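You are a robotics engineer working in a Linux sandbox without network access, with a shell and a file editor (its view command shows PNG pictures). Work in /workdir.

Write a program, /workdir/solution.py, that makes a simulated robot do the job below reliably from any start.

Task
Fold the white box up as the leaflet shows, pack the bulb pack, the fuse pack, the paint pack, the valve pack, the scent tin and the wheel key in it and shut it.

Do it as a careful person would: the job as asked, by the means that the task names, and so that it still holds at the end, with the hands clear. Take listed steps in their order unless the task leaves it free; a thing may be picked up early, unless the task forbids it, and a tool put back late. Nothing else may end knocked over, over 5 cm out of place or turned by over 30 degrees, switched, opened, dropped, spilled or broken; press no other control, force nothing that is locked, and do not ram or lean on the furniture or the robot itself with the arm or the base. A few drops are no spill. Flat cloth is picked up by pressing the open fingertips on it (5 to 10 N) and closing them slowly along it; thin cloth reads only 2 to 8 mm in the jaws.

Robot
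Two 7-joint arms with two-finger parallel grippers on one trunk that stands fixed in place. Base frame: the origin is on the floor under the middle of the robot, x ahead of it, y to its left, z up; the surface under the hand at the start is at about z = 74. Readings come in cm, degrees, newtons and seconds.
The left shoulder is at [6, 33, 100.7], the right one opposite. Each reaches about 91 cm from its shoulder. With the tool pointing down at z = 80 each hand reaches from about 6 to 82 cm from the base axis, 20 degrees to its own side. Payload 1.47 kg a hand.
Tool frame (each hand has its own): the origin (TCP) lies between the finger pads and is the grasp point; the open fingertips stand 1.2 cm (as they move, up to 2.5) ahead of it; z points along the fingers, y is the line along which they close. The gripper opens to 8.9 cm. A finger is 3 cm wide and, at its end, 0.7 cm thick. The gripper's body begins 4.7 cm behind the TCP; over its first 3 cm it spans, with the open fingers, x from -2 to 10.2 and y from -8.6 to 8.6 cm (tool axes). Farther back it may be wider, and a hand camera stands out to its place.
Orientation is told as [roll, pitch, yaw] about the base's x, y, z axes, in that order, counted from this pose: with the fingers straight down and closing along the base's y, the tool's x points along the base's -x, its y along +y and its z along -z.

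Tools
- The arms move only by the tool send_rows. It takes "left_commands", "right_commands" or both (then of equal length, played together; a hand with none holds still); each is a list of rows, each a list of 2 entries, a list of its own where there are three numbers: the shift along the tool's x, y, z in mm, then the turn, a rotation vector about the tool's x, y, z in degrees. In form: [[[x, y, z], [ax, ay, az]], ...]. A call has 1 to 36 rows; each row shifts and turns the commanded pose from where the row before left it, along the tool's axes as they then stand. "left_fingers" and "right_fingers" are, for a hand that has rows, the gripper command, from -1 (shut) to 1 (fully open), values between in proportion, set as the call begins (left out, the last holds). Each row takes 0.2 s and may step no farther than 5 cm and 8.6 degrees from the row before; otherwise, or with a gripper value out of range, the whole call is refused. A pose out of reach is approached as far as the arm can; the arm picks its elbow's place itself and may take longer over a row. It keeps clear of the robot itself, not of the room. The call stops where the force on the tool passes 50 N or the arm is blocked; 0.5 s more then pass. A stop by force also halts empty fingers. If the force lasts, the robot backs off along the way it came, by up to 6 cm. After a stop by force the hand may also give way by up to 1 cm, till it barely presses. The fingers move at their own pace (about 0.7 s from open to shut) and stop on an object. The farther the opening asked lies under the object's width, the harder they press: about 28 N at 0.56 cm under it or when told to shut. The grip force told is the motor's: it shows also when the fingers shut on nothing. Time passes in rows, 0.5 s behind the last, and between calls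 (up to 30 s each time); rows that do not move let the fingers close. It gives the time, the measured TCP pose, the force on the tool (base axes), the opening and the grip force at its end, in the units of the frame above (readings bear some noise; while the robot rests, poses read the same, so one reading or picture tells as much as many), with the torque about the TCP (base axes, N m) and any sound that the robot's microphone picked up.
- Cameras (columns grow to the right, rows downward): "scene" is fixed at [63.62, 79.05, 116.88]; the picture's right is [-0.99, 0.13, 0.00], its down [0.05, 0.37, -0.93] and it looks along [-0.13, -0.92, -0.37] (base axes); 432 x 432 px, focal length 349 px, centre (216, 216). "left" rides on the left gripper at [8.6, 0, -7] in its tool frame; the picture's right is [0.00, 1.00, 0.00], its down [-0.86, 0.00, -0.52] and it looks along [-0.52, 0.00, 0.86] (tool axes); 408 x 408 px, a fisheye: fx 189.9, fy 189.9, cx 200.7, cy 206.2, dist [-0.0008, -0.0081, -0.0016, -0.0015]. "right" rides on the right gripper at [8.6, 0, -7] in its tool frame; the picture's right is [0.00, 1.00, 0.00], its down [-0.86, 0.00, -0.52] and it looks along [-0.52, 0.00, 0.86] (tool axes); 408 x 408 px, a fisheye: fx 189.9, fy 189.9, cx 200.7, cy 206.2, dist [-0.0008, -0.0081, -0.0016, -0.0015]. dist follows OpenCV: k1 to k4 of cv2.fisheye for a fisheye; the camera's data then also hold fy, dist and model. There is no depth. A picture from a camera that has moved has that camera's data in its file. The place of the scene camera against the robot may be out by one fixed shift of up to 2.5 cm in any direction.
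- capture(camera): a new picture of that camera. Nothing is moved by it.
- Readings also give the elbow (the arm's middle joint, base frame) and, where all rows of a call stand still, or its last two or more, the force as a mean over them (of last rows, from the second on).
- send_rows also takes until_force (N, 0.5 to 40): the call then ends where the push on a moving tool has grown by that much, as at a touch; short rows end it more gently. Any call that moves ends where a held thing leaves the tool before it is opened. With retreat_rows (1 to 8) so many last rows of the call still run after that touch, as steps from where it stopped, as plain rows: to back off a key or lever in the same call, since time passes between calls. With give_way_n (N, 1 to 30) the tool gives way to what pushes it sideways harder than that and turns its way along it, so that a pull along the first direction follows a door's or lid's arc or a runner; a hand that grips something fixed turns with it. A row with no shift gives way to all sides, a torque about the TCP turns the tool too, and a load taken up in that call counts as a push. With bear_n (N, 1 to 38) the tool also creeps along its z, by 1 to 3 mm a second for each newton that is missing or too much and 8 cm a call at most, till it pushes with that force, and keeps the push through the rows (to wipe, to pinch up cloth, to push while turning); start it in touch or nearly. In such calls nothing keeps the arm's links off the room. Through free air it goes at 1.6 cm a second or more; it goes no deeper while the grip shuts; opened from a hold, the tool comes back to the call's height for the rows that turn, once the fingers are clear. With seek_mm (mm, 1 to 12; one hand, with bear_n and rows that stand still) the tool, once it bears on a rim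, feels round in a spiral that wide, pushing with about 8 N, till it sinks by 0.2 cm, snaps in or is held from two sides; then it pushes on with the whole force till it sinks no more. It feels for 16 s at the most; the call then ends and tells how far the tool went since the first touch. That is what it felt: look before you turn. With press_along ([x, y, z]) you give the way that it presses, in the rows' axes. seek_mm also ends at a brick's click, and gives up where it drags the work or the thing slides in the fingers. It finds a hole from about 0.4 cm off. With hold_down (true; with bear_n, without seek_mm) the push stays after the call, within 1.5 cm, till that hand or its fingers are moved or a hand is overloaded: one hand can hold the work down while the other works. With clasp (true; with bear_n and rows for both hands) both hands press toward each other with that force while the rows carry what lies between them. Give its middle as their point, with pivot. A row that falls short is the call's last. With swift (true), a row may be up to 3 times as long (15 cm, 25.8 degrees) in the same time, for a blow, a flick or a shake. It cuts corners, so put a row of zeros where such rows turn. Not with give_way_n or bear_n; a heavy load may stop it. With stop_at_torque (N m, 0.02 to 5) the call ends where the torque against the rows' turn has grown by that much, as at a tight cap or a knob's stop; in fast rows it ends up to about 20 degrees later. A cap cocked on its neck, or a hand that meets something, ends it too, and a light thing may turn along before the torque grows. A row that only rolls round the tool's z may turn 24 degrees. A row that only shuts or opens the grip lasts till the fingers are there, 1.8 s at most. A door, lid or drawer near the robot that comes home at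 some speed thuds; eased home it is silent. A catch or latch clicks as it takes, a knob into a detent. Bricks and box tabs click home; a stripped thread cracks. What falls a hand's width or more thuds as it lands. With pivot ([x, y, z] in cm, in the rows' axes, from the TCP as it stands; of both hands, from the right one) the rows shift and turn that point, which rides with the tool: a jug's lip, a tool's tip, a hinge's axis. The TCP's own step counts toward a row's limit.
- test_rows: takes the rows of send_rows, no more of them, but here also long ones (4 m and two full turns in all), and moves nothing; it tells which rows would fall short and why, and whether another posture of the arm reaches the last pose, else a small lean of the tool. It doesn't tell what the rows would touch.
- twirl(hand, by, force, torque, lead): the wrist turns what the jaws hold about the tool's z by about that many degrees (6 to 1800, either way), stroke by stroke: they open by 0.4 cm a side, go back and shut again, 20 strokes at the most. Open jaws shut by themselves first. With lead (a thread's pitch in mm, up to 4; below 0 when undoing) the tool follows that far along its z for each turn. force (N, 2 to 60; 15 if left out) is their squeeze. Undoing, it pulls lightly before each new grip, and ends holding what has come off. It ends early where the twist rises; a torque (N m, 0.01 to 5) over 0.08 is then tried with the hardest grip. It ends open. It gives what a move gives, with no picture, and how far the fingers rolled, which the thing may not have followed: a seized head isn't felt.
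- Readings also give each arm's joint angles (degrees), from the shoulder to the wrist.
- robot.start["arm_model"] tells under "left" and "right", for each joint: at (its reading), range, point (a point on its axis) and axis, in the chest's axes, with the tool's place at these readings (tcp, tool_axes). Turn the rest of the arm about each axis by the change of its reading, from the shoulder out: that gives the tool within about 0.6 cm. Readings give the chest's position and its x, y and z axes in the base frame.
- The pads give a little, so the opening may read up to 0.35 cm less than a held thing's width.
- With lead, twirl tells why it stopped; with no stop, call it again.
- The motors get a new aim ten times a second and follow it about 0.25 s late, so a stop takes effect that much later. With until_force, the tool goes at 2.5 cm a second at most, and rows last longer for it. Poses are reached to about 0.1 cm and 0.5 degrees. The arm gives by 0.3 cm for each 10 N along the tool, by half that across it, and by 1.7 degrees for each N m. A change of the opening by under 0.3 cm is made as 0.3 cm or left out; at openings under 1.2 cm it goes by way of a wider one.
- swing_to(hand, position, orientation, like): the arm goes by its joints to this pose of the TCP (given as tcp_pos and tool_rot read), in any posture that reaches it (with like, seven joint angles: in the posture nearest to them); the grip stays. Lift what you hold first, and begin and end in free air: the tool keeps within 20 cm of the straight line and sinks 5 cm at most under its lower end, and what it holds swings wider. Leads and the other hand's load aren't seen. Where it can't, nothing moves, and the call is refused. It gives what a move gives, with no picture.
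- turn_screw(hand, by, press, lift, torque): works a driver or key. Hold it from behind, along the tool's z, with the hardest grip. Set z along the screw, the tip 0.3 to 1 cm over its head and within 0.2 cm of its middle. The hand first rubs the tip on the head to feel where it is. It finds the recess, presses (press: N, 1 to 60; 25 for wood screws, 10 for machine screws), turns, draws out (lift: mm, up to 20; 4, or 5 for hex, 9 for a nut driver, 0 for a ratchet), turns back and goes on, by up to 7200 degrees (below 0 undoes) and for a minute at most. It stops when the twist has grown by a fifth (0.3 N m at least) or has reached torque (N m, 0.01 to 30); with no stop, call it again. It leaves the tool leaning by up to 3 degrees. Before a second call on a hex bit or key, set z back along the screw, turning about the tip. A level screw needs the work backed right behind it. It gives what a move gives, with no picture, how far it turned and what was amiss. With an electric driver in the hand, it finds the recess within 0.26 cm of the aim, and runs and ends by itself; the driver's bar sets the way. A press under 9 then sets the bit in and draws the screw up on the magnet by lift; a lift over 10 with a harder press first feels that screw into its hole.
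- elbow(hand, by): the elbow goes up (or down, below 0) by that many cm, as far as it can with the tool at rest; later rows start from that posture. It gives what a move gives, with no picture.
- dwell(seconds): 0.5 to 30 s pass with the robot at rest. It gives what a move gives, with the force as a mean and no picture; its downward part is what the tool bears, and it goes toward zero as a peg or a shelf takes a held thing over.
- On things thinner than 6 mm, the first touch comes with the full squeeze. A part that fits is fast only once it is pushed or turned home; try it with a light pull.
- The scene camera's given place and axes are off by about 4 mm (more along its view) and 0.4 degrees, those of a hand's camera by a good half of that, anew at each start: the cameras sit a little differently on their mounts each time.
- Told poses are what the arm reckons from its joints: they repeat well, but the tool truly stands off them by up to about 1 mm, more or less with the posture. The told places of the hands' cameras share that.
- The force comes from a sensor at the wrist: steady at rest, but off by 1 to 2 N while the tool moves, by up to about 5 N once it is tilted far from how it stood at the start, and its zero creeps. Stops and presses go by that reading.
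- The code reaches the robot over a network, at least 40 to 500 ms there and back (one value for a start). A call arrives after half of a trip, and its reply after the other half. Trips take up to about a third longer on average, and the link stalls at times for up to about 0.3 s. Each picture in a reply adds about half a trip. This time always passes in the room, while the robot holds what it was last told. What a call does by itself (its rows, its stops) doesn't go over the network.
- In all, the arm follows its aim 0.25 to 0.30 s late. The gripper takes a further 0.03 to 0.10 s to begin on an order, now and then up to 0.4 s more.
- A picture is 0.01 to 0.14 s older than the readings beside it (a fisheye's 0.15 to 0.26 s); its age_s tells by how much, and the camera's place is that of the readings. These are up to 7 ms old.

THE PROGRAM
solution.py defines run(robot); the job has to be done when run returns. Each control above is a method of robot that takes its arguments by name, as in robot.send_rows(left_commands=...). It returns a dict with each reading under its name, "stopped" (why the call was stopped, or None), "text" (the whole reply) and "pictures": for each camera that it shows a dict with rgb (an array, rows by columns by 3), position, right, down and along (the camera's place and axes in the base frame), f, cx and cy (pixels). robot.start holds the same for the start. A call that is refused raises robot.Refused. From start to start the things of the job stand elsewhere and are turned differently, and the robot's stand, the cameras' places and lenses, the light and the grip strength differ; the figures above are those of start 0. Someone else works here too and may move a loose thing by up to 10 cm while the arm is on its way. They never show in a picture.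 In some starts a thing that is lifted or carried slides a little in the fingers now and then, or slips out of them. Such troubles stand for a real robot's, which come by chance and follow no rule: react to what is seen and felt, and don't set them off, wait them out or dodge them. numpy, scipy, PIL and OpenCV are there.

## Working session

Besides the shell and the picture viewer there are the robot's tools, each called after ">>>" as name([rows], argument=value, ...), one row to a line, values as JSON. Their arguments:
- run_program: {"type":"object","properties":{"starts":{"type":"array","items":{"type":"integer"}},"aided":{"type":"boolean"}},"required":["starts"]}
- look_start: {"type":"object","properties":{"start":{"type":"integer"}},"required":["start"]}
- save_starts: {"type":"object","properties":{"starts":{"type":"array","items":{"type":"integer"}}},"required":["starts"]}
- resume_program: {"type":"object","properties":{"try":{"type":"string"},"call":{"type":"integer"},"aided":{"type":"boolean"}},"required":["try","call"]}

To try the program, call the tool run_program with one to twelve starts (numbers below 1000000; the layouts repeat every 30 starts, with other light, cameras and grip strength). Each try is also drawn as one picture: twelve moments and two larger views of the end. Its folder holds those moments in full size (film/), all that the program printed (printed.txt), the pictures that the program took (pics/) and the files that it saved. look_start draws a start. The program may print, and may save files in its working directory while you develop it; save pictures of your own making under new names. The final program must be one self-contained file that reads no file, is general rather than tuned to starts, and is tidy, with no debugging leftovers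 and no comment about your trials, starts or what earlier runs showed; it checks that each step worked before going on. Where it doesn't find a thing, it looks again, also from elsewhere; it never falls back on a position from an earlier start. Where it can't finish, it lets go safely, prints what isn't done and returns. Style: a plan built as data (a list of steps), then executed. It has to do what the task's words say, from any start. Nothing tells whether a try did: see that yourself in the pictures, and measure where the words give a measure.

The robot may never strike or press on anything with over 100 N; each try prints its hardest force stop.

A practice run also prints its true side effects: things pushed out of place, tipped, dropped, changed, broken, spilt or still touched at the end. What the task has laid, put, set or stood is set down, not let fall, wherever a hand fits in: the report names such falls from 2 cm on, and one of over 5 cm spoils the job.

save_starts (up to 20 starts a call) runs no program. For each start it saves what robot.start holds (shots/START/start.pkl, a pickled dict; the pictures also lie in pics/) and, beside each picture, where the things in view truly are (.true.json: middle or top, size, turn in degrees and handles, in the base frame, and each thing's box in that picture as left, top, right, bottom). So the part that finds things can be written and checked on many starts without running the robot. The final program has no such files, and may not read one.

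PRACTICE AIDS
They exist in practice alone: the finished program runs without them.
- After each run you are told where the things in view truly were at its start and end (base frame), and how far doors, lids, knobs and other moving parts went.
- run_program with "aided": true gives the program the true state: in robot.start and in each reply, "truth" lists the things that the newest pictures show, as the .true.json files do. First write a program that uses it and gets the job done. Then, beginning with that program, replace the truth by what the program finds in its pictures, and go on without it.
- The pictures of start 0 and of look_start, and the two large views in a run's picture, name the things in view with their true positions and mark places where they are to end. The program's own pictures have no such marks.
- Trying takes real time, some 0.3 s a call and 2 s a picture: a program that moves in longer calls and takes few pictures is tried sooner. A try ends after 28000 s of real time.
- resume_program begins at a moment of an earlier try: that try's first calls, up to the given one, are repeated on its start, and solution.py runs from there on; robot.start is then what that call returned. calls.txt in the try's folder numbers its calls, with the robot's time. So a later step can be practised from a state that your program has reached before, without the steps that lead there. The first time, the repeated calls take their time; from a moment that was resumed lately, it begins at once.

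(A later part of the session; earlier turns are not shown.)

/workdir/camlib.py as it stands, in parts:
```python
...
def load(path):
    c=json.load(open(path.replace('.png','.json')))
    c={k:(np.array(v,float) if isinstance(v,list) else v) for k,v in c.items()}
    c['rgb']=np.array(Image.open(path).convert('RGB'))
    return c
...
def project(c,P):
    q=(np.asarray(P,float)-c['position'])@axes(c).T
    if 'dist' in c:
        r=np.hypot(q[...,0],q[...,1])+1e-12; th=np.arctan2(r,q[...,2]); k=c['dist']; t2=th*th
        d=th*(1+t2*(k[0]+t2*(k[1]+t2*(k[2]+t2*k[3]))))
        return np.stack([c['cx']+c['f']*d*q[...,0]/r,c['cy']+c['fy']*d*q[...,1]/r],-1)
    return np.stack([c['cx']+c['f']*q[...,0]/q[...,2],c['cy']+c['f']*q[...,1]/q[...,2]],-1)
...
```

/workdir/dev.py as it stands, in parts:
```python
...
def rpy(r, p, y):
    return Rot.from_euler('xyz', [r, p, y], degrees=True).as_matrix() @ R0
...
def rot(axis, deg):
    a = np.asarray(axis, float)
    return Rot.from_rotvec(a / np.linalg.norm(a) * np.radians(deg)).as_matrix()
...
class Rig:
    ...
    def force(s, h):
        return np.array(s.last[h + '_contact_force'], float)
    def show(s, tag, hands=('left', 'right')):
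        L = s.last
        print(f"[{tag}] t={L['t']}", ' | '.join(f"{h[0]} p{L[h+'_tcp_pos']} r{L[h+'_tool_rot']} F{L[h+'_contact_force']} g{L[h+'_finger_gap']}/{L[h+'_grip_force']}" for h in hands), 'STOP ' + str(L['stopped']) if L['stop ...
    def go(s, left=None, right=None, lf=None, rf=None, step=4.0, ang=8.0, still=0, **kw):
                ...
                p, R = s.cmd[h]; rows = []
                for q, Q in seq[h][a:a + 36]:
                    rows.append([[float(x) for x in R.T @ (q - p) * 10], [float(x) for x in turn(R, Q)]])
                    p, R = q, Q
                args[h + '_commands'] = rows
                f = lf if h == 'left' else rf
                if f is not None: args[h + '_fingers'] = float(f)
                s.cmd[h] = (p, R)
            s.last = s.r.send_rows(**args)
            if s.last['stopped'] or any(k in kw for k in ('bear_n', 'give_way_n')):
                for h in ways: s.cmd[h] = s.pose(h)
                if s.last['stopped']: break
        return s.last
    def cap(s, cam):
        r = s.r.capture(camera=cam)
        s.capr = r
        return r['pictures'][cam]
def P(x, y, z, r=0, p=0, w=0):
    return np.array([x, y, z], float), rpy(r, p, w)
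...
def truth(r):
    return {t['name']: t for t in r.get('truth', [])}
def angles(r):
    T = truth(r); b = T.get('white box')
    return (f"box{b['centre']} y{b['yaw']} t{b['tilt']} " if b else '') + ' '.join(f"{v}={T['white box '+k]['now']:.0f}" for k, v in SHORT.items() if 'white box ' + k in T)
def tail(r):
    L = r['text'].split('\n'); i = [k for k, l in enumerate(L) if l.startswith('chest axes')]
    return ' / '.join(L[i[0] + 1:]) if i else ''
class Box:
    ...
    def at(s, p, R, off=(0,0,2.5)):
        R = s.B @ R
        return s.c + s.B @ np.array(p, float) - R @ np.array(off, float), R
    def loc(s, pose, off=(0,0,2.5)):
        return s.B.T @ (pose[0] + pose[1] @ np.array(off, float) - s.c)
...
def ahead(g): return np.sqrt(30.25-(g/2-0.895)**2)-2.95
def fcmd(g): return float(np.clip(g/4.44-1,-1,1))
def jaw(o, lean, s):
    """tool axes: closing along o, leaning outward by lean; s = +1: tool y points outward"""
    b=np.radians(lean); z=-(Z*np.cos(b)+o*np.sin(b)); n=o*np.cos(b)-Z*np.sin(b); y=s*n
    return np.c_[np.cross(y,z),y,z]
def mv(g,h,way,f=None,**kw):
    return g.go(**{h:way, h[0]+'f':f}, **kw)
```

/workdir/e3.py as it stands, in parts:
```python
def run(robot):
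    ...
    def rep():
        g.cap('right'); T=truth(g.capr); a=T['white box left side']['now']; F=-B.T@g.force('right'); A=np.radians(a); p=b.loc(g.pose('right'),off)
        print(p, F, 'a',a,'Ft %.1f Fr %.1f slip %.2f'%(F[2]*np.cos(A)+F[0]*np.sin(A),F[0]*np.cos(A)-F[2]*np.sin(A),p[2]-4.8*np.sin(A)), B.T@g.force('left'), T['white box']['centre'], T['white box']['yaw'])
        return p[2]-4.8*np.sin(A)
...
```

>>> run_program(starts=[7])

```text
start 7: the program ran to its end; ended at 94 s after 61 calls; force stops 0; side effects: none; picture: runs/010_start7/film.png
truly, at the start (base frame, cm): white box middle [57.3, -21.2, 74.1], turned 0.0 degrees; bulb pack middle [42.4, -41.3, 75.7], turned -30.0 degrees; white box inside top [57.3, -21.0, 74.3], turned 0.0 degrees; fuse pack middle [70.6, -40.9, 75.0], turned 107.0 degrees; paint pack middle [81.1, -46.0, 75.3], turned -165.0 degrees; valve pack middle [69.5, 29.3, 75.1], turned -23.0 degrees; scent tin middle [51.7, 23.0, 75.3], turned 63.0 degrees; wheel key middle [42.0, 18.7, 75.8], turned 20.0 degrees; white box lid flap middle [57.3, 9.0, 74.1], turned to 0.0 degrees (shut 90.0, open 0.0); white box left lid wing middle [45.7, -0.3, 74.1], turned to 0.0 degrees (shut 90.0, open 0.0); white box lid middle [57.3, -0.6, 74.1], turned to 0.0 degrees (shut 90.0, open 0.0); white box back wall middle [57.3, -10.6, 74.1], turned to -0.0 degrees (shut 90.0, open 0.0); white box right lid wing middle [68.8, -0.3, 74.1], turned to 0.0 degrees (shut 90.0, open 0.0); white box left back ear middle [44.7, -10.7, 74.1], turned to 0.0 degrees (shut 90.0, open 0.0); white box left side middle [44.7, -21.2, 74.1], turned to 0.0 degrees (shut 90.0, open 0.0); white box left front ear middle [44.7, -31.9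, 74.1], turned to -0.0 degrees (shut 90.0, open 0.0)
truly, at the end (base frame, cm): white box middle [57.3, -21.2, 74.1], turned 0.0 degrees; bulb pack middle [42.4, -41.3, 75.7], turned -30.0 degrees; white box inside top [57.3, -21.0, 74.3], turned 0.0 degrees; fuse pack middle [70.6, -40.9, 75.0], turned 107.0 degrees; paint pack middle [81.1, -46.0, 75.3], turned -165.0 degrees; valve pack middle [69.5, 29.3, 75.1], turned -23.0 degrees; scent tin middle [51.7, 23.0, 75.3], turned 63.0 degrees; wheel key middle [42.0, 18.7, 75.8], turned 20.0 degrees; white box left side middle [44.7, -21.2, 74.1], turned to 0.0 degrees (shut 90.0, open 0.0); white box left front ear middle [44.7, -31.9, 74.1], turned to -0.0 degrees (shut 90.0, open 0.0); white box lid flap middle [57.3, 9.0, 74.1], turned to 0.0 degrees (shut 90.0, open 0.0); white box left back ear middle [44.7, -10.7, 74.1], turned to 0.0 degrees (shut 90.0, open 0.0); white box front wall middle [57.3, -31.8, 74.1], turned to -0.0 degrees (shut 90.0, open 0.0); white box wall top middle [57.3, -34.5, 74.1], turned to -0.0 degrees (shut 90.0, open 0.0); white box inner wall middle [57.3, -37.2, 74.1], turned to -0.0 degrees (shut 90.0, open 0.0); white box back wall middle [57.3, -10.6, 74.1], turned to -0.0 degrees (shut 90.0, open 0.0)
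truly, parts that move: white box lid flap turns from 90 (shut) to 0 (open) degrees: 0 at the start, 0 to 0 on the way, 0 at the end; white box left lid wing turns from 90 (shut) to 0 (open) degrees: 0 at the start, 0 to 0 on the way, 0 at the end; white box lid turns from 90 (shut) to 0 (open) degrees: 0 at the start, 0 to 0 on the way, 0 at the end; white box back wall turns from 90 (shut) to 0 (open) degrees: -0 at the start, -0 to -0 on the way, -0 at the end; white box right lid wing turns from 90 (shut) to 0 (open) degrees: 0 at the start, 0 to 0 on the way, 0 at the end; white box left back ear turns from 90 (shut) to 0 (open) degrees: 0 at the start, 0 to 0 on the way, 0 at the end; white box left side turns from 90 (shut) to 0 (open) degrees: 0 at the start, 0 to 0 on the way, 0 at the end; white box left front ear turns from 90 (shut) to 0 (open) degrees: -0 at the start, -0 to -0 on the way, -0 at the end
gap 0 roll 0  z 0.01 F 0.1 gap 0.00| pressed z 0.01 [-5.3  0.5 12.2] 0.0 22.6
gap 0 roll 10  z 0.07 F 0.5 gap 0.00| pressed z 0.07 [-5.2  0.4 11.8] 0.0 22.5
gap 0 roll 25  z 0.19 F 0.2 gap 0.00| pressed z 0.18 [-5.5 -0.2 11.5] 0.0 22.3
gap 0 roll 40  z 0.30 F 0.1 gap 0.00| pressed z 0.30 [-2.6  1.2 10.7] 0.0 22.0
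gap 0 roll 55  z 0.60 F 0.7 gap 0.00| pressed z 0.60 [-3.4 -1.3 11.9] 0.0 22.0
gap 5 roll 0  z 0.04 F 0.6 gap 4.95| pressed z 0.01 [-4.4  0.7 11.3] 5.04 1.9
gap 5 roll 10  z 0.11 F 0.1 gap 4.95| pressed z -0.07 [-3.5  3.2  8.4] 5.08 2.2
gap 5 roll 25  z 0.23 F 0.2 gap 4.95| pressed z -0.09 [-1.2  2.5  4.7] 5.04 0.8
gap 5 roll 40  z 0.36 F 0.4 gap 4.95| pressed z 0.04 [-0.6  2.8  4.9] 4.99 0.4
pitch 10  z -0.01 F 0.8 gap 0.00| pressed z -0.02 [-6.   0.9 12.9] 0.0 21.5
pitch 25  z -0.03 F 0.2 gap 0.00| pressed z -0.04 [-5.8  1.  13.1] 0.0 21.1
pitch 45  z -0.03 F 0.2 gap 0.00| pressed z -0.04 [-4.4  0.3 13.5] 0.0 21.3
```

```bash
cd /workdir; cat > e4.py <<'EOF'
def run(robot):
    g = Rig(robot)
    b = Box(robot.start); at = b.at; B=b.B
    h='right'
    g.go(left=[P(45,25,100)])
    def rep(tag):
        g.cap(h); gp=g.last[h+'_finger_gap']
        print(tag, b.loc(g.pose(h),(0,gp/2+0.5,ahead(gp))), b.loc(g.pose(h),(0,-gp/2,ahead(gp))), g.last[h+'_tool_rot'][0], B.T@g.force(h), g.last[h+'_torque'][1], gp, g.last[h+'_grip_force'], truth(g.capr)['white box']['centre'], truth(g.capr)['white box left side']['now'], tail(g.last)[:60])
    for o,s in ((-X,-1),):
        H=o*10.16; L=4.8
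        def pose(gap, lean, d, w, pen=0):
            p,R=at(H-o*d+Z*w, jaw(o,lean,s), (0,-s*(gap/2+0.5),ahead(gap)))
            r=p-np.array([6,-33,0]); r[2]=0; r/=np.linalg.norm(r)
            return p-pen*(Z+0.5*r),R
        gap=8.0
        mv(g,h,[pose(gap,0,3.3,10),pose(gap,0,3.3,0.6)],fcmd(gap)); rep('over')
        pen=2.2
        mv(g,h,[pose(gap,0,3.3,0.3),pose(gap,-0.5,3.3,0.3,pen)],step=0.5); rep('press')
        lean=-0.5
        for gap,l2 in ((7.2,-0.5),(6.8,-4),(6.4,-9),(6.0,-14),(5.6,-20),(5.2,-26),(4.8,-32)):
            pen+=np.clip((35-g.force(h)[2])/20,-0.5,0.5)
            way=[pose(gap,a,gap+0.35-L+0.5+(0.5*(l2/30)**2),0.3,pen) for a in np.linspace(lean,l2,4)]; lean=l2
            mv(g,h,way,fcmd(gap)); rep(f'{gap:.1f} {lean}')
            if g.last['stopped']: break
        mv(g,h,[pose(8,lean,1,2)],fcmd(8)); rep('free')
        g.last=robot.dwell(seconds=20); rep('later')
EOF
cat dev.py e4.py > solution.py
```

```text
(no output)
```

>>> run_program(starts=[7], aided=true)

```text
start 7: the program ran to its end; ended at 50 s after 23 calls; force stops 0; side effects: none; picture: runs/011_start7/film.png
truly, at the start (base frame, cm): white box middle [57.3, -21.2, 74.1], turned 0.0 degrees; bulb pack middle [42.4, -41.3, 75.7], turned -30.0 degrees; white box inside top [57.3, -21.0, 74.3], turned 0.0 degrees; fuse pack middle [70.6, -40.9, 75.0], turned 107.0 degrees; paint pack middle [81.1, -46.0, 75.3], turned -165.0 degrees; valve pack middle [69.5, 29.3, 75.1], turned -23.0 degrees; scent tin middle [51.7, 23.0, 75.3], turned 63.0 degrees; wheel key middle [42.0, 18.7, 75.8], turned 20.0 degrees; white box lid flap middle [57.3, 9.0, 74.1], turned to 0.0 degrees (shut 90.0, open 0.0); white box left lid wing middle [45.7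, -0.3, 74.1], turned to 0.0 degrees (shut 90.0, open 0.0); white box lid middle [57.3, -0.6, 74.1], turned to 0.0 degrees (shut 90.0, open 0.0); white box back wall middle [57.3, -10.6, 74.1], turned to -0.0 degrees (shut 90.0, open 0.0); white box right lid wing middle [68.8, -0.3, 74.1], turned to 0.0 degrees (shut 90.0, open 0.0); white box left back ear middle [44.7, -10.7, 74.1], turned to 0.0 degrees (shut 90.0, open 0.0); white box left side middle [44.7, -21.2, 74.1], turned to 0.0 degrees (shut 90.0, open 0.0); white box left front ear middle [44.7, -31.9, 74.1], turned to -0.0 degrees (shut 90.0, open 0.0)
truly, at the end (base frame, cm): white box middle [57.4, -21.2, 74.2], turned 0.0 degrees; bulb pack middle [42.4, -41.3, 75.7], turned -30.0 degrees; white box inside top [57.4, -21.0, 74.3], turned 0.0 degrees; fuse pack middle [70.6, -40.9, 75.0], turned 107.0 degrees; paint pack middle [81.1, -46.0, 75.3], turned -165.0 degrees; valve pack middle [69.5, 29.3, 75.1], turned -23.0 degrees; scent tin middle [51.7, 23.0, 75.3], turned 63.0 degrees; wheel key middle [42.0, 18.7, 75.8], turned 20.0 degrees; white box left side middle [44.8, -21.3, 74.2], turned to 0.0 degrees (shut 90.0, open 0.0); white box left back ear middle [44.8, -10.7, 74.2], turned to 0.7 degrees (shut 90.0, open 0.0); white box left front ear middle [44.9, -32.0, 74.2], turned to 0.3 degrees (shut 90.0, open 0.0); white box front wall middle [57.4, -31.8, 74.2], turned to 0.0 degrees (shut 90.0, open 0.0); white box back wall middle [57.3, -10.6, 74.2], turned to -0.0 degrees (shut 90.0, open 0.0); white box wall top middle [57.5, -34.5, 74.2], turned to -0.0 degrees (shut 90.0, open 0.0); white box inner wall middle [57.5, -37.2, 74.2], turned to -0.0 degrees (shut 90.0, open 0.0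); white box left lid wing middle [45.7, -0.3, 74.2], turned to 0.0 degrees (shut 90.0, open 0.0)
truly, parts that move: white box lid flap turns from 90 (shut) to 0 (open) degrees: 0 at the start, 0 to 0 on the way, 0 at the end; white box left lid wing turns from 90 (shut) to 0 (open) degrees: 0 at the start, 0 to 0 on the way, 0 at the end; white box lid turns from 90 (shut) to 0 (open) degrees: 0 at the start, 0 to 0 on the way, 0 at the end; white box back wall turns from 90 (shut) to 0 (open) degrees: -0 at the start, -0 to -0 on the way, -0 at the end; white box right lid wing turns from 90 (shut) to 0 (open) degrees: 0 at the start, 0 to 0 on the way, 0 at the end; white box left back ear turns from 90 (shut) to 0 (open) degrees: 0 at the start, 0 to 0.7 on the way, 0.7 at the end; white box left side turns from 90 (shut) to 0 (open) degrees: 0 at the start, -0.1 to 6.5 on the way, 0 at the end; white box left front ear turns from 90 (shut) to 0 (open) degrees: -0 at the start, -0 to 0.3 on the way, 0.3 at the end
over [-6.81 -0.04  0.63] [-15.32  -0.01   0.6 ] 0.2 [ 0.2 -0.2  0.1] 0.02 8.01 0.1 [57.3, -21.2, 74.1] 0.0 
press [-6.7  -0.06  0.07] [-15.6   -0.05  -0.05] 0.8 [ 1.3  0.4 37.7] 0.03 8.4 22.5 [56.9, -21.2, 74.1] 0.1 
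7.2 -0.5 [-6.82 -0.04  0.06] [-15.35  -0.01   0.02] 0.3 [-3.9 -0.1 37.5] 0.15 8.03 24.0 [56.9, -21.2, 74.1] -0.0 
6.8 -4 [-6.98 -0.06  0.09] [-15.3   -0.03   0.29] -1.4 [-4.3 -0.6 28.5] -1.12 7.83 25.3 [56.9, -21.2, 74.1] 3.5 
6.4 -9 [-7.21 -0.03 -0.22] [-15.34  -0.02   0.68] -6.3 [ 1.1  1.  25. ] -1.42 7.68 17.6 [56.9, -21.2, 74.1] -0.0 
6.0 -14 [-8.84 -0.05 -1.32] [-15.43  -0.04   0.38] -14.5 [-2.5  3.2 26.7] 0.68 6.31 11.7 [56.9, -21.2, 74.1] -0.1 
5.6 -20 [-9.39 -0.06 -1.86] [-15.48  -0.05   0.44] -20.7 [-2.6  4.6 25.9] 0.7 6.01 10.8 [56.9, -21.2, 74.1] -0.1 
5.2 -26 [-9.95 -0.09 -2.06] [-15.32  -0.09   0.47] -25.2 [-11.2   4.3  33.1] -0.29 5.43 4.9 [56.9, -21.2, 74.1] -0.0 
4.8 -32 [-9.85 -0.18 -1.78] [-14.72  -0.2    0.85] -28.4 [-0.1  0.4  3.5] -0.05 5.04 0.2 [57.2, -21.2, 74.1] 0.0 stopped in row 4 (right hand): the held thing left the tool;
free [-9.18  0.02  1.84] [-16.36   0.03   6.45] -32.7 [-0.3 -0.4 -0.2] -0.03 8.03 0.0 [57.4, -21.2, 74.2] 0.0 
later [-9.2   0.    1.85] [-16.37   0.01   6.47] -32.8 [ 0.4 -0.2  0. ] 0.04 8.03 0.1 [57.4, -21.2, 74.2] 0.0
```

```bash
cd /workdir; cat >> dev.py <<'EOF'
SH={'left':np.array([6,33,0.]),'right':np.array([6,-33,0.])}
def hold(g,b,h,p,R,N=30,off=(0,0,2.48)):
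    p=np.array(p,float)
    q,Q=b.at(p+Z*0.3,R,off); mv(g,h,[(q+Z*6,Q),(q+Z*0.4,Q)],-1)
    r=q-SH[h]; r[2]=0; r/=np.linalg.norm(r)
    mv(g,h,[(q,Q),(q-N/17*(Z+0.5*r),Q)],step=0.5)
def edge(o,lean,s):
    """narrow side toward the flap; s=+1: camera side outward"""
    b=np.radians(lean); z=-(Z*np.cos(b)+o*np.sin(b)); x=s*(o*np.cos(b)-Z*np.sin(b))
    return np.c_[x,np.cross(z,x),z]
EOF
cat > e6.py <<'EOF'
def run(robot):
    g = Rig(robot)
    b = Box(robot.start); at = b.at; B=b.B
    h='right'; o=-X; H=o*10.16; L=4.8; s=1
    off=(-s*1.48,0,2.48); R=edge(o,0,s)
    def rep(tag):
        g.cap(h); T=truth(g.capr); a=T['white box left side']['now']; A=np.radians(a); F=-B.T@g.force(h); p=b.loc(g.pose(h),off)
        print(tag, p, F, 'a',a,'Ft %.1f Fr %.1f slip %.2f'%(F[2]*np.cos(A)+F[0]*np.sin(A),F[0]*np.cos(A)-F[2]*np.sin(A),p[2]-L*np.sin(A)), B.T@g.force('left'), T['white box']['centre'][:2], T['white box']['yaw'],tail(g.last)[:50])
        return p[2]-L*np.sin(A)
    mv(g,h,[at(H+o*(L+0.6)+Z*12,R,off)],-1)
    hold(g,b,'left',[5,0,0],rpy(0,0,90)); g.show('hold',['left'])
    mv(g,h,[at(H+o*(L+0.6)+Z*1,R,off),at(H+o*(L+0.6)+Z*0.04,R,off)]); rep('down')
    mv(g,h,[at(H+o*(L-1.0)+Z*0.04,R,off)],step=0.3); rep('push')
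    last=0
    for a in (6,12,18,24,30,36,42):
        way=[at(H+(o*np.cos(t)+Z*np.sin(t))*(L-0.0)-o*1.0+Z*0.04,R,off) for t in np.radians(np.linspace(last,a,4)[1:])]; last=a
        mv(g,h,way,still=2)
        if rep(a)>0.6: break
    mv(g,h,[at(H+o*(L+1)+Z*2.5,R,off),at(H+o*(L+1)+Z*0.2,R,off)]); rep('free')
    g.last=robot.dwell(seconds=10); rep('later')
EOF
cat dev.py e6.py > solution.py
```

```text
(no output)
```

>>> run_program(starts=[12], aided=true)

```text
start 12: the program ran to its end; ended at 29 s after 15 calls; force stops 0; side effects: none; picture: runs/012_start12/film.png
truly, at the start (base frame, cm): white box middle [54.6, -20.2, 74.1], turned -1.0 degrees; bulb pack middle [68.9, -48.5, 75.7], turned 161.0 degrees; white box inside top [54.6, -20.0, 74.3], turned -1.0 degrees; fuse pack middle [39.7, -35.8, 75.0], turned -21.0 degrees; paint pack middle [50.3, -49.8, 75.3], turned -133.0 degrees; valve pack middle [57.1, 32.7, 75.1], turned -6.0 degrees; scent tin middle [47.6, 25.5, 75.3], turned -92.0 degrees; wheel key middle [73.0, 25.9, 75.8], turned 160.0 degrees; white box left lid wing middle [43.5, 1.0, 74.1], turned to 0.0 degrees (shut 90.0, open 0.0); white box lid flap middle [55.2, 10.0, 74.1], turned to 0.0 degrees (shut 90.0, open 0.0); white box lid middle [55.0, 0.4, 74.1], turned to 0.0 degrees (shut 90.0, open 0.0); white box left back ear middle [42.3, -9.4, 74.1], turned to 0.0 degrees (shut 90.0, open 0.0); white box back wall middle [54.8, -9.6, 74.1], turned to -0.0 degrees (shut 90.0, open 0.0); white box right lid wing middle [66.6, 0.5, 74.1], turned to 0.0 degrees (shut 90.0, open 0.0); white box left side middle [42.1, -20.0, 74.1], turned to 0.0 degrees (shut 90.0, open 0.0); white box left front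 ear middle [41.9, -30.7, 74.1], turned to -0.0 degrees (shut 90.0, open 0.0)
truly, at the end (base frame, cm): white box middle [55.6, -20.1, 74.2], turned 0.0 degrees; bulb pack middle [68.9, -48.5, 75.7], turned 161.0 degrees; white box inside top [55.6, -19.9, 74.3], turned 0.0 degrees; fuse pack middle [39.7, -35.8, 75.0], turned -21.0 degrees; paint pack middle [50.3, -49.8, 75.3], turned -133.0 degrees; valve pack middle [57.1, 32.7, 75.1], turned -6.0 degrees; scent tin middle [47.6, 25.5, 75.3], turned -92.0 degrees; wheel key middle [73.0, 25.9, 75.8], turned 160.0 degrees; white box left side middle [43.1, -20.1, 74.2], turned to -0.0 degrees (shut 90.0, open 0.0); white box back wall middle [55.7, -9.5, 74.2], turned to -0.0 degrees (shut 90.0, open 0.0); white box left back ear middle [43.1, -9.6, 74.2], turned to 0.0 degrees (shut 90.0, open 0.0); white box left front ear middle [43.0, -30.8, 74.2], turned to 0.0 degrees (shut 90.0, open 0.0); white box right side middle [68.2, -20.1, 74.2], turned to -0.0 degrees (shut 90.0, open 0.0); white box right back ear middle [68.2, -9.6, 74.2], turned to 0.0 degrees (shut 90.0, open 0.0); white box front wall middle [55.6, -30.7, 74.2], turned to 0.0 degrees (shut 90.0, open 0.0); white box lid middle [55.7, 0.5, 74.2], turned to 0.0 degrees (shut 90.0, open 0.0)
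truly, parts that move: white box left lid wing turns from 90 (shut) to 0 (open) degrees: 0 at the start, 0 to 0 on the way, 0 at the end; white box lid flap turns from 90 (shut) to 0 (open) degrees: 0 at the start, 0 to 0 on the way, 0 at the end; white box lid turns from 90 (shut) to 0 (open) degrees: 0 at the start, 0 to 0 on the way, 0 at the end; white box left back ear turns from 90 (shut) to 0 (open) degrees: 0 at the start, 0 to 0 on the way, 0 at the end; white box back wall turns from 90 (shut) to 0 (open) degrees: -0 at the start, -0 to -0 on the way, -0 at the end; white box right lid wing turns from 90 (shut) to 0 (open) degrees: 0 at the start, 0 to 0 on the way, 0 at the end; white box left side turns from 90 (shut) to 0 (open) degrees: 0 at the start, 0 to 0 on the way, -0 at the end; white box left front ear turns from 90 (shut) to 0 (open) degrees: -0 at the start, -0 to -0 on the way, 0 at the end
[hold] t=6.7 l p[57.34, -16.18, 82.51] r[-0.2, 0.0, 78.2] F[0.1, 0.0, -0.1] g0.0/18.9  
down [-15.58   0.02   0.04] [-0.4  -0.01 -0.3 ] a 0.0 Ft -0.3 Fr -0.4 slip 0.04 [-0.4  -0.11  0.2 ] [54.6, -20.2] -1.0 
push [-13.99  -0.04   0.03] [0.4  0.11 0.1 ] a -0.0 Ft 0.1 Fr 0.4 slip 0.03 [-0.4  -0.21  0.1 ] [55.6, -20.1] 0.0 
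6 [-13.93   0.06   0.5 ] [0.2 0.2 0.5] a -0.0 Ft 0.5 Fr 0.2 slip 0.50 [0. 0. 0.] [55.6, -20.1] 0.0 
12 [-13.88   0.03   1.02] [0.2 0.1 0.2] a -0.0 Ft 0.2 Fr 0.2 slip 1.02 [-0.2 -0.2  0. ] [55.6, -20.1] 0.0 
free [-15.96  -0.01   0.22] [ 0.01 -0.3  -0.6 ] a -0.0 Ft -0.6 Fr 0.0 slip 0.22 [-0.   0.1 -0.1] [55.6, -20.1] 0.0 
later [-15.98  -0.     0.21] [ 0.3   0.11 -0.1 ] a -0.0 Ft -0.1 Fr 0.3 slip 0.21 [-0.3  -0.01  0.1 ] [55.6, -20.1] 0.0
```

```bash
cd /workdir; cat > t.py <<'EOF'
from camlib import *
tiles=[]
for s in range(30):
    res=0.4
    u,v=np.meshgrid(np.arange(20,110,res),np.arange(-75,75,res),indexing='ij')
    P=np.stack([u,v,np.full_like(u,74)],-1)
    best=np.full(u.shape,-1.); out=np.zeros(u.shape+(3,),np.uint8)
    for n in ['left','right','scene']:
        c=load(f'shots/{s}/pics/000_{n}.png'); uv=project(c,P).astype(np.float32)
        im=cv2.remap(c['rgb'],uv[...,0],uv[...,1],cv2.INTER_LINEAR)
        d=np.linalg.norm(P-c['position'],axis=-1); w=1000/d
        ok=(uv[...,0]>0)&(uv[...,1]>0)&(uv[...,0]<c['rgb'].shape[1])&(uv[...,1]<c['rgb'].shape[0])
        if n!='scene':
            ok&=(np.hypot(uv[...,0]-204,uv[...,1]-204)<195)&((uv[...,1]<230)|((uv[...,1]<305)&(abs(uv[...,0]-202)<60)))
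        else: w=w*0.1; ok&=((P-c['position'])@c['along']>0)
        m=ok&(w>best); out[m]=im[m]; best[m]=w[m]
    for x in range(30,110,10): cv2.line(out,(0,int((x-20)/res)),(6,int((x-20)/res)),(255,0,0),1)
    cv2.line(out,(187,0),(187,10),(255,0,0),1)
    cv2.putText(out,str(s),(10,15),0,0.5,(255,255,0),1)
    tiles.append(out)
Image.fromarray(np.vstack([np.hstack(tiles[i*5:i*5+5]) for i in range(6)])).save('tmp/a.png')
for s in range(30):
    c=load(f'shots/{s}/pics/000_scene.png'); print(s,c['position'],c['along'],c['f'],end=' | ')
EOF
python3 t.py | head -c 900
```

```text
0 [ 63.62  79.05 116.88] [-0.1251 -0.919  -0.3738] 348.8 | 1 [ 42.95 -93.3  125.15] [ 0.174   0.8504 -0.4966] 420.8 | 2 [ 18.06  92.11 113.81] [ 0.4019 -0.8475 -0.3468] 421.3 | 3 [ 34.85  95.25 115.36] [ 0.2398 -0.9072 -0.3458] 415.7 | 4 [ 25.39  78.5  104.68] [ 0.4028 -0.8905 -0.2115] 421.0 | 5 [ 27.8   71.41 114.08] [ 0.2754 -0.8709 -0.407 ] 422.3 | 6 [ 52.07  95.99 123.81] [-0.0467 -0.8724 -0.4866] 376.8 | 7 [  5.21 -88.55 120.51] [ 0.5763  0.7091 -0.4063] 443.4 | 8 [ 31.42 -80.89 129.45] [ 0.3453  0.8104 -0.4734] 394.3 | 9 [ -5.33  77.97 112.3 ] [ 0.7131 -0.6369 -0.293 ] 436.3 | 10 [ 26.55  82.14 116.91] [ 0.3355 -0.8688 -0.3642] 449.9 | 11 [  0.72  63.96 124.27] [ 0.6151 -0.6435 -0.4557] 447.5 | 12 [ 13.29 -89.1  124.34] [ 0.4302  0.7908 -0.4355] 397.8 | 13 [  0.51 -78.2  131.48] [ 0.6141  0.6602 -0.4325] 406.4 | 14 [ 13.09  87.49 111.64] [ 0.3616 -0.8756 -0.3201] 441.5 | 15 [ -4.98
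```

View /workdir/tmp/a.png

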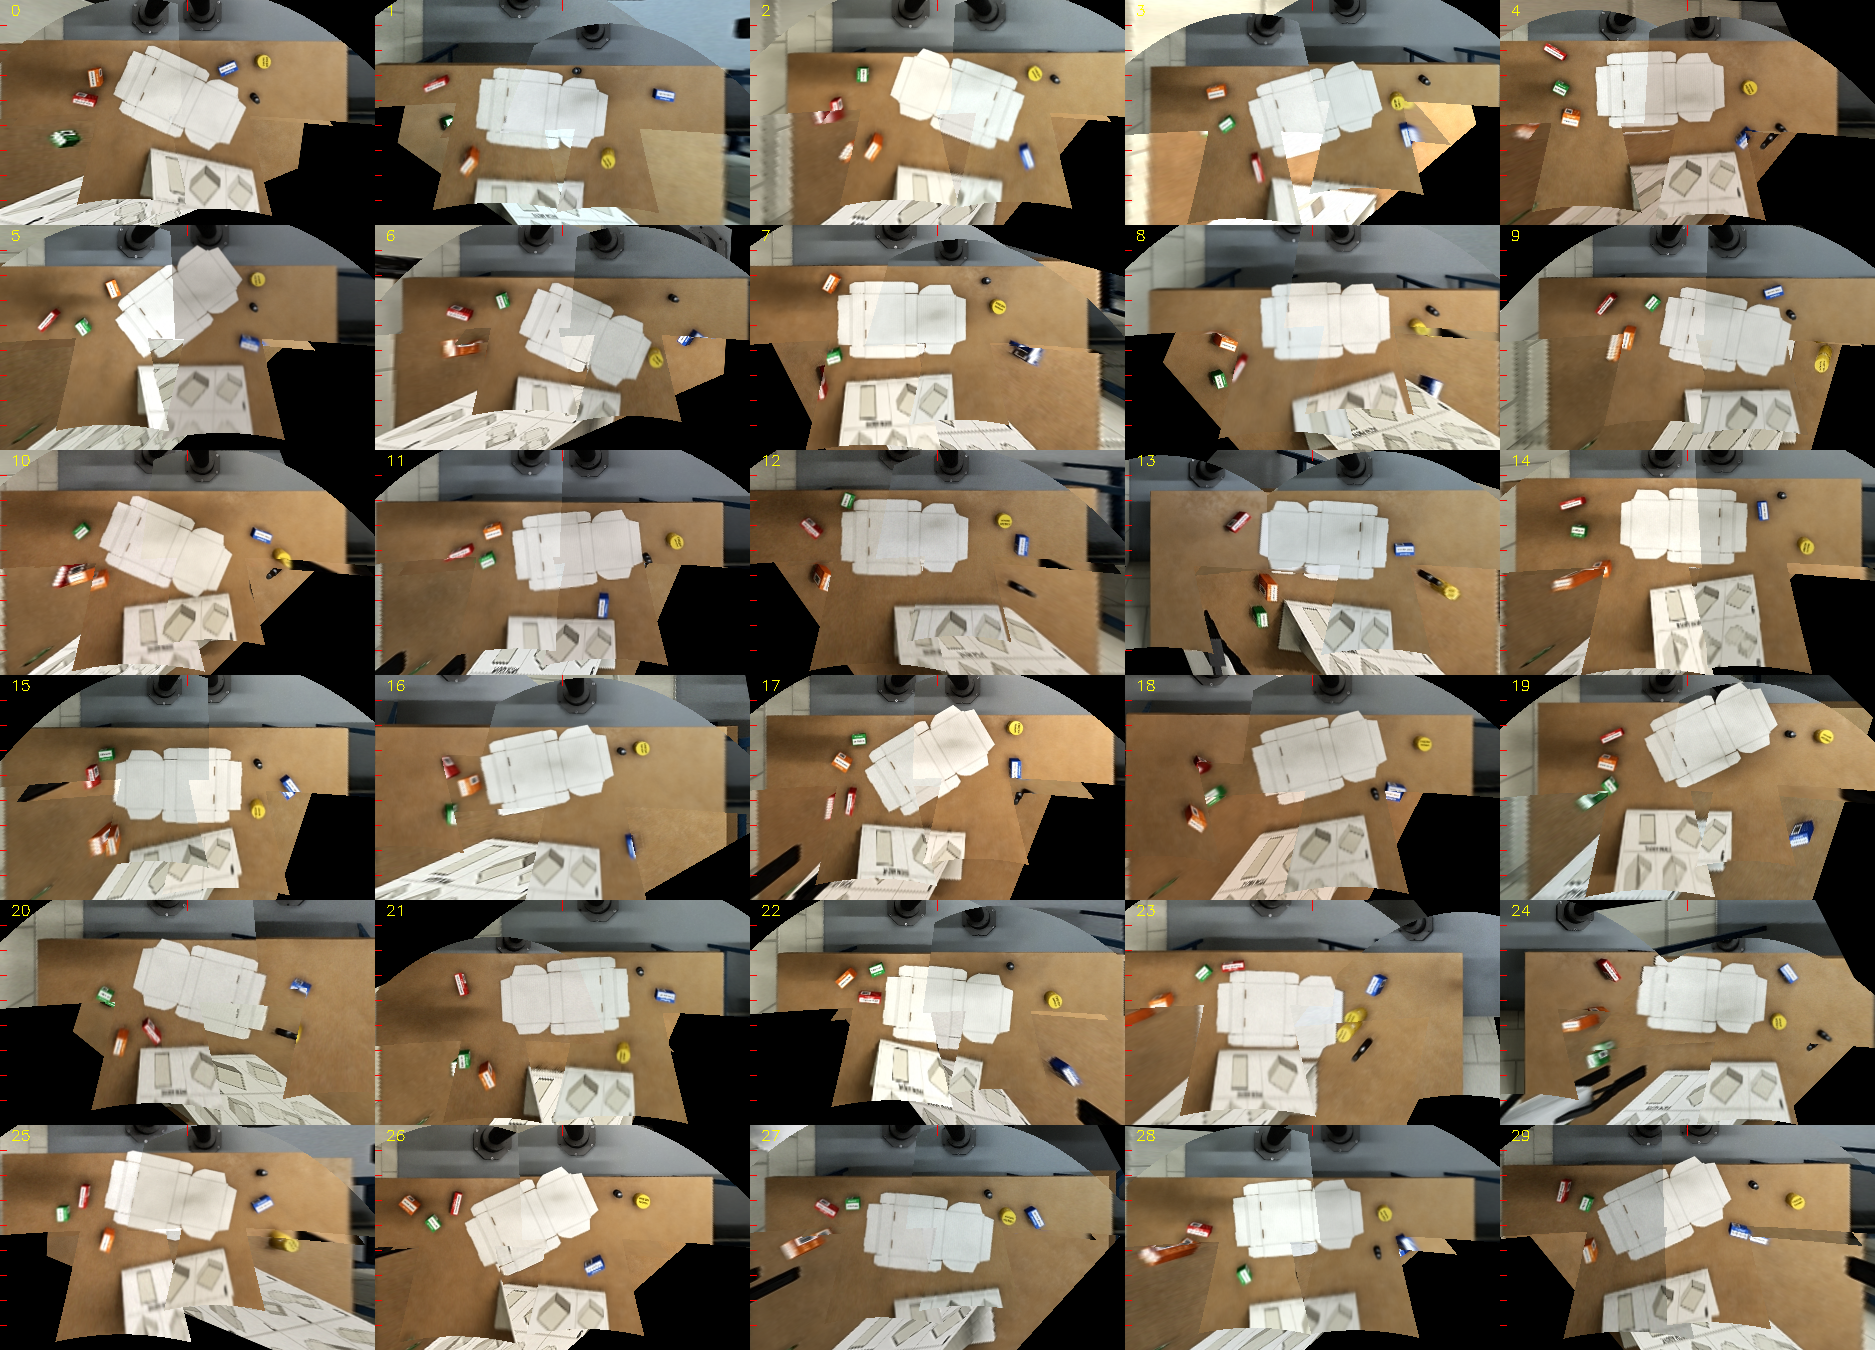

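```bash
cd /workdir; python3 - <<'EOF'
s=open('dev.py').read()
s=s.replace("""            s.last = s.r.send_rows(**args)
""","""            s.last = s.r.send_rows(**args)
            msg = tail(s.last)
            if msg and not ('until_force' in kw and 'as much as was asked' in msg and '/' not in msg): print('   !!', msg[:260])
            if msg and not s.last['stopped'] and 'short' in msg: raise RuntimeError('short')
""")
s+='''
def drag(g,h,b,goal,yaw,grip=(0,5),N=9):
    gap=5.0; off=(0,0,ahead(gap)); R=rpy(0,0,0) if abs(np.degrees(np.arctan2(b.B[1,0],b.B[0,0])))<90 else rpy(0,0,180)
    p=np.array([grip[0],grip[1],0.3]); q,Q=b.at(p,R,off)
    mv(g,h,[(q+Z*8,Q),(q+Z*0.4,Q)],fcmd(gap))
    def pen(q):
        r=q-SH[h]; r[2]=0; r/=np.linalg.norm(r); return q-N/17*(Z+0.5*r)
    mv(g,h,[(pen(q),Q)],step=0.4)
    b.c=np.array([goal[0],goal[1],74.]); b.B=rot(Z,yaw); q,Q=b.at(p,R,off)
    mv(g,h,[(pen(q),Q)],step=1.0,ang=3)
    mv(g,h,[(q,Q),(q+Z*8,Q)])
'''
open('dev.py','w').write(s)
EOF
cat > e6.py <<'EOF'
def run(robot):
    g = Rig(robot)
    b = Box(robot.start)
    g.go(right=P(45,-35,100))
    drag(g,'left',b,(52.5,-7),0); g.cap('left'); print(angles(g.capr))
    b = Box(g.capr); at = b.at; B=b.B
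    h='right'; o=X; H=o*10.16; L=4.8; s=1
    off=(-s*1.48,0,2.48); R=rpy(0,0,0); R=edge(o,-8,-1); off=(1.48,0,2.48)
    def rep(tag):
        g.cap(h); T=truth(g.capr); a=T['white box right side']['now']; A=np.radians(a); F=-B.T@g.force(h); p=b.loc(g.pose(h),off)
        print(tag, p, F, 'a',a,'Ft %.1f Fr %.1f slip %.2f'%(F[2]*np.cos(A)-F[0]*np.sin(A),-F[0]*np.cos(A)-F[2]*np.sin(A),p[2]-L*np.sin(A)), B.T@g.force('left'), T['white box']['centre'][:2], T['white box']['yaw'])
        return p[2]-L*np.sin(A)
    hold(g,b,'left',[-7,0,0],rot(X,-22)@rpy(0,0,90),off=(-1.48,0,2.48)); g.show('hold',['left'])
    mv(g,h,[at(H+o*(L+0.6)+Z*12-Y*10,R,off),at(H+o*(L+0.6)+Z*6,R,off)],-1)
    mv(g,h,[at(H+o*(L+0.6)+Z*1,R,off),at(H+o*(L+0.6)+Z*0.04,R,off)]); rep('down')
    mv(g,h,[at(H+o*(L-1.0)+Z*0.04,R,off)],step=0.3); rep('push')
    last=0
    for a in (6,12,18,24,30,36,42):
        way=[at(H+(o*np.cos(t)+Z*np.sin(t))*(L-0.0)-o*1.0+Z*0.04,R,off) for t in np.radians(np.linspace(last,a,4)[1:])]; last=a
        mv(g,h,way,still=2)
        if rep(a)>0.6: break
    mv(g,h,[at(H+o*(L+1)+Z*2.5,R,off),at(H+o*(L+1)+Z*0.2,R,off)]); rep('free')
    g.last=robot.dwell(seconds=10); rep('later')
EOF
cat dev.py e6.py > solution.py
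```

```text
(no output)
```

>>> run_program(starts=[28], aided=true)

```text
start 28: the program ran to its end; ended at 38 s after 21 calls; force stops 0; side effects: ws kit is still touched; picture: runs/013_start28/film.png
truly, at the start (base frame, cm): white box middle [57.4, -12.4, 74.1], turned 5.0 degrees; bulb pack middle [68.1, -48.5, 75.7], turned -125.0 degrees; white box inside top [57.4, -12.2, 74.3], turned 5.0 degrees; fuse pack middle [79.0, -26.8, 75.0], turned -150.0 degrees; paint pack middle [61.0, -44.0, 75.3], turned 77.0 degrees; valve pack middle [66.8, 36.3, 75.1], turned 30.0 degrees; scent tin middle [54.1, 28.3, 75.3], turned -149.0 degrees; wheel key middle [69.3, 25.7, 75.8], turned 4.0 degrees; white box left front ear middle [45.8, -24.2, 74.1], turned to -0.0 degrees (shut 90.0, open 0.0); white box front wall middle [58.3, -23.0, 74.1], turned to -0.0 degrees (shut 90.0, open 0.0); white box left side middle [44.8, -13.5, 74.1], turned to 0.0 degrees (shut 90.0, open 0.0); white box wall top middle [58.5, -25.7, 74.1], turned to -0.0 degrees (shut 90.0, open 0.0); white box inner wall middle [58.8, -28.4, 74.1], turned to -0.0 degrees (shut 90.0, open 0.0); white box left lid wing middle [44.0, 7.4, 74.1], turned to 0.0 degrees (shut 90.0, open 0.0); white box lid flap middle [54.7, 17.7, 74.1], turned to 0.0 degrees (shut 90.0, open 0.0); white box lid middle [55.5, 8.1, 74.1], turned to 0.0 degrees (shut 90.0, open 0.0)
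truly, at the end (base frame, cm): white box middle [54.3, -9.7, 74.1], turned 4.0 degrees; bulb pack middle [68.1, -48.5, 75.7], turned -125.0 degrees; white box inside top [54.2, -9.6, 74.3], turned 4.0 degrees; fuse pack middle [79.0, -26.8, 75.0], turned -150.0 degrees; paint pack middle [61.0, -44.0, 75.3], turned 77.0 degrees; valve pack middle [66.8, 36.3, 75.1], turned 30.0 degrees; scent tin middle [54.1, 28.3, 75.3], turned -149.0 degrees; wheel key middle [69.3, 25.7, 75.8], turned 4.0 degrees; white box right side middle [66.8, -8.9, 74.2], turned to -0.0 degrees (shut 90.0, open 0.0); white box left side middle [41.7, -10.6, 74.2], turned to 0.0 degrees (shut 90.0, open 0.0); white box right back ear middle [66.1, 1.6, 74.2], turned to 0.0 degrees (shut 90.0, open 0.0); white box left front ear middle [42.5, -21.3, 74.2], turned to -0.0 degrees (shut 90.0, open 0.0); white box right front ear middle [67.5, -19.6, 74.2], turned to 0.0 degrees (shut 90.0, open 0.0); white box front wall middle [55.0, -20.3, 74.2], turned to -0.0 degrees (shut 90.0, open 0.0); white box left back ear middle [41.0, -0.1, 74.2], turned to 0.0 degrees (shut 90.0, open 0.0); white box back wall middle [53.5, 0.8, 74.1], turned to 0.0 degrees (shut 90.0, open 0.0)
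truly, parts that move: white box left front ear turns from 90 (shut) to 0 (open) degrees: -0 at the start, -0 to -0 on the way, -0 at the end; white box front wall turns from 90 (shut) to 0 (open) degrees: -0 at the start, -0 to -0 on the way, -0 at the end; white box left side turns from 90 (shut) to 0 (open) degrees: 0 at the start, 0 to 0 on the way, 0 at the end; white box wall top turns from 90 (shut) to 0 (open) degrees: -0 at the start, -0 to -0 on the way, 0 at the end; white box inner wall turns from 90 (shut) to 0 (open) degrees: -0 at the start, -0 to -0 on the way, 0 at the end; white box left lid wing turns from 90 (shut) to 0 (open) degrees: 0 at the start, 0 to 0 on the way, 0 at the end; white box lid flap turns from 90 (shut) to 0 (open) degrees: 0 at the start, 0 to 0 on the way, 0 at the end; white box lid turns from 90 (shut) to 0 (open) degrees: 0 at the start, 0 to 0 on the way, 0 at the end
box[54.3, -9.8, 74.2] y4.0 t0 LBE=0 LW=0 RBE=0 RW=0 LS=0 RS=0 LID=0 BW=-0
[hold] t=15.2 l p[47.31, -10.75, 77.04] r[-1.2, 23.1, 93.8] F[0.7, -3.9, 18.7] g0.0/14.4  
down [15.52 -0.    0.06] [-0.1   0.01 -0.1 ] a 0.0 Ft -0.1 Fr 0.1 slip 0.06 [-0.65 -2.16 19.8 ] [54.3, -9.7] 4.0
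push [14.03 -0.04  0.19] [-1.01 -0.13 -1.5 ] a -0.0 Ft -1.5 Fr 1.0 slip 0.19 [-0.26 -2.29 19.3 ] [54.3, -9.7] 4.0
6 [13.95 -0.02  0.56] [-0.2   0.01  0.  ] a -0.0 Ft 0.0 Fr 0.2 slip 0.56 [-0.36 -2.28 19.8 ] [54.3, -9.7] 4.0
12 [13.88  0.01  1.11] [-0.2   0.01  0.1 ] a -0.0 Ft 0.1 Fr 0.2 slip 1.11 [-0.56 -2.27 19.8 ] [54.3, -9.7] 4.0
free [16.01  0.07  0.36] [ 0.2  -0.01 -0.2 ] a -0.0 Ft -0.2 Fr -0.2 slip 0.36 [-0.65 -2.06 20.4 ] [54.3, -9.7] 4.0
later [15.96  0.02  0.24] [-0.2   0.01  0.  ] a -0.0 Ft 0.0 Fr 0.2 slip 0.24 [-0.56 -2.27 19.8 ] [54.3, -9.7] 4.0
```

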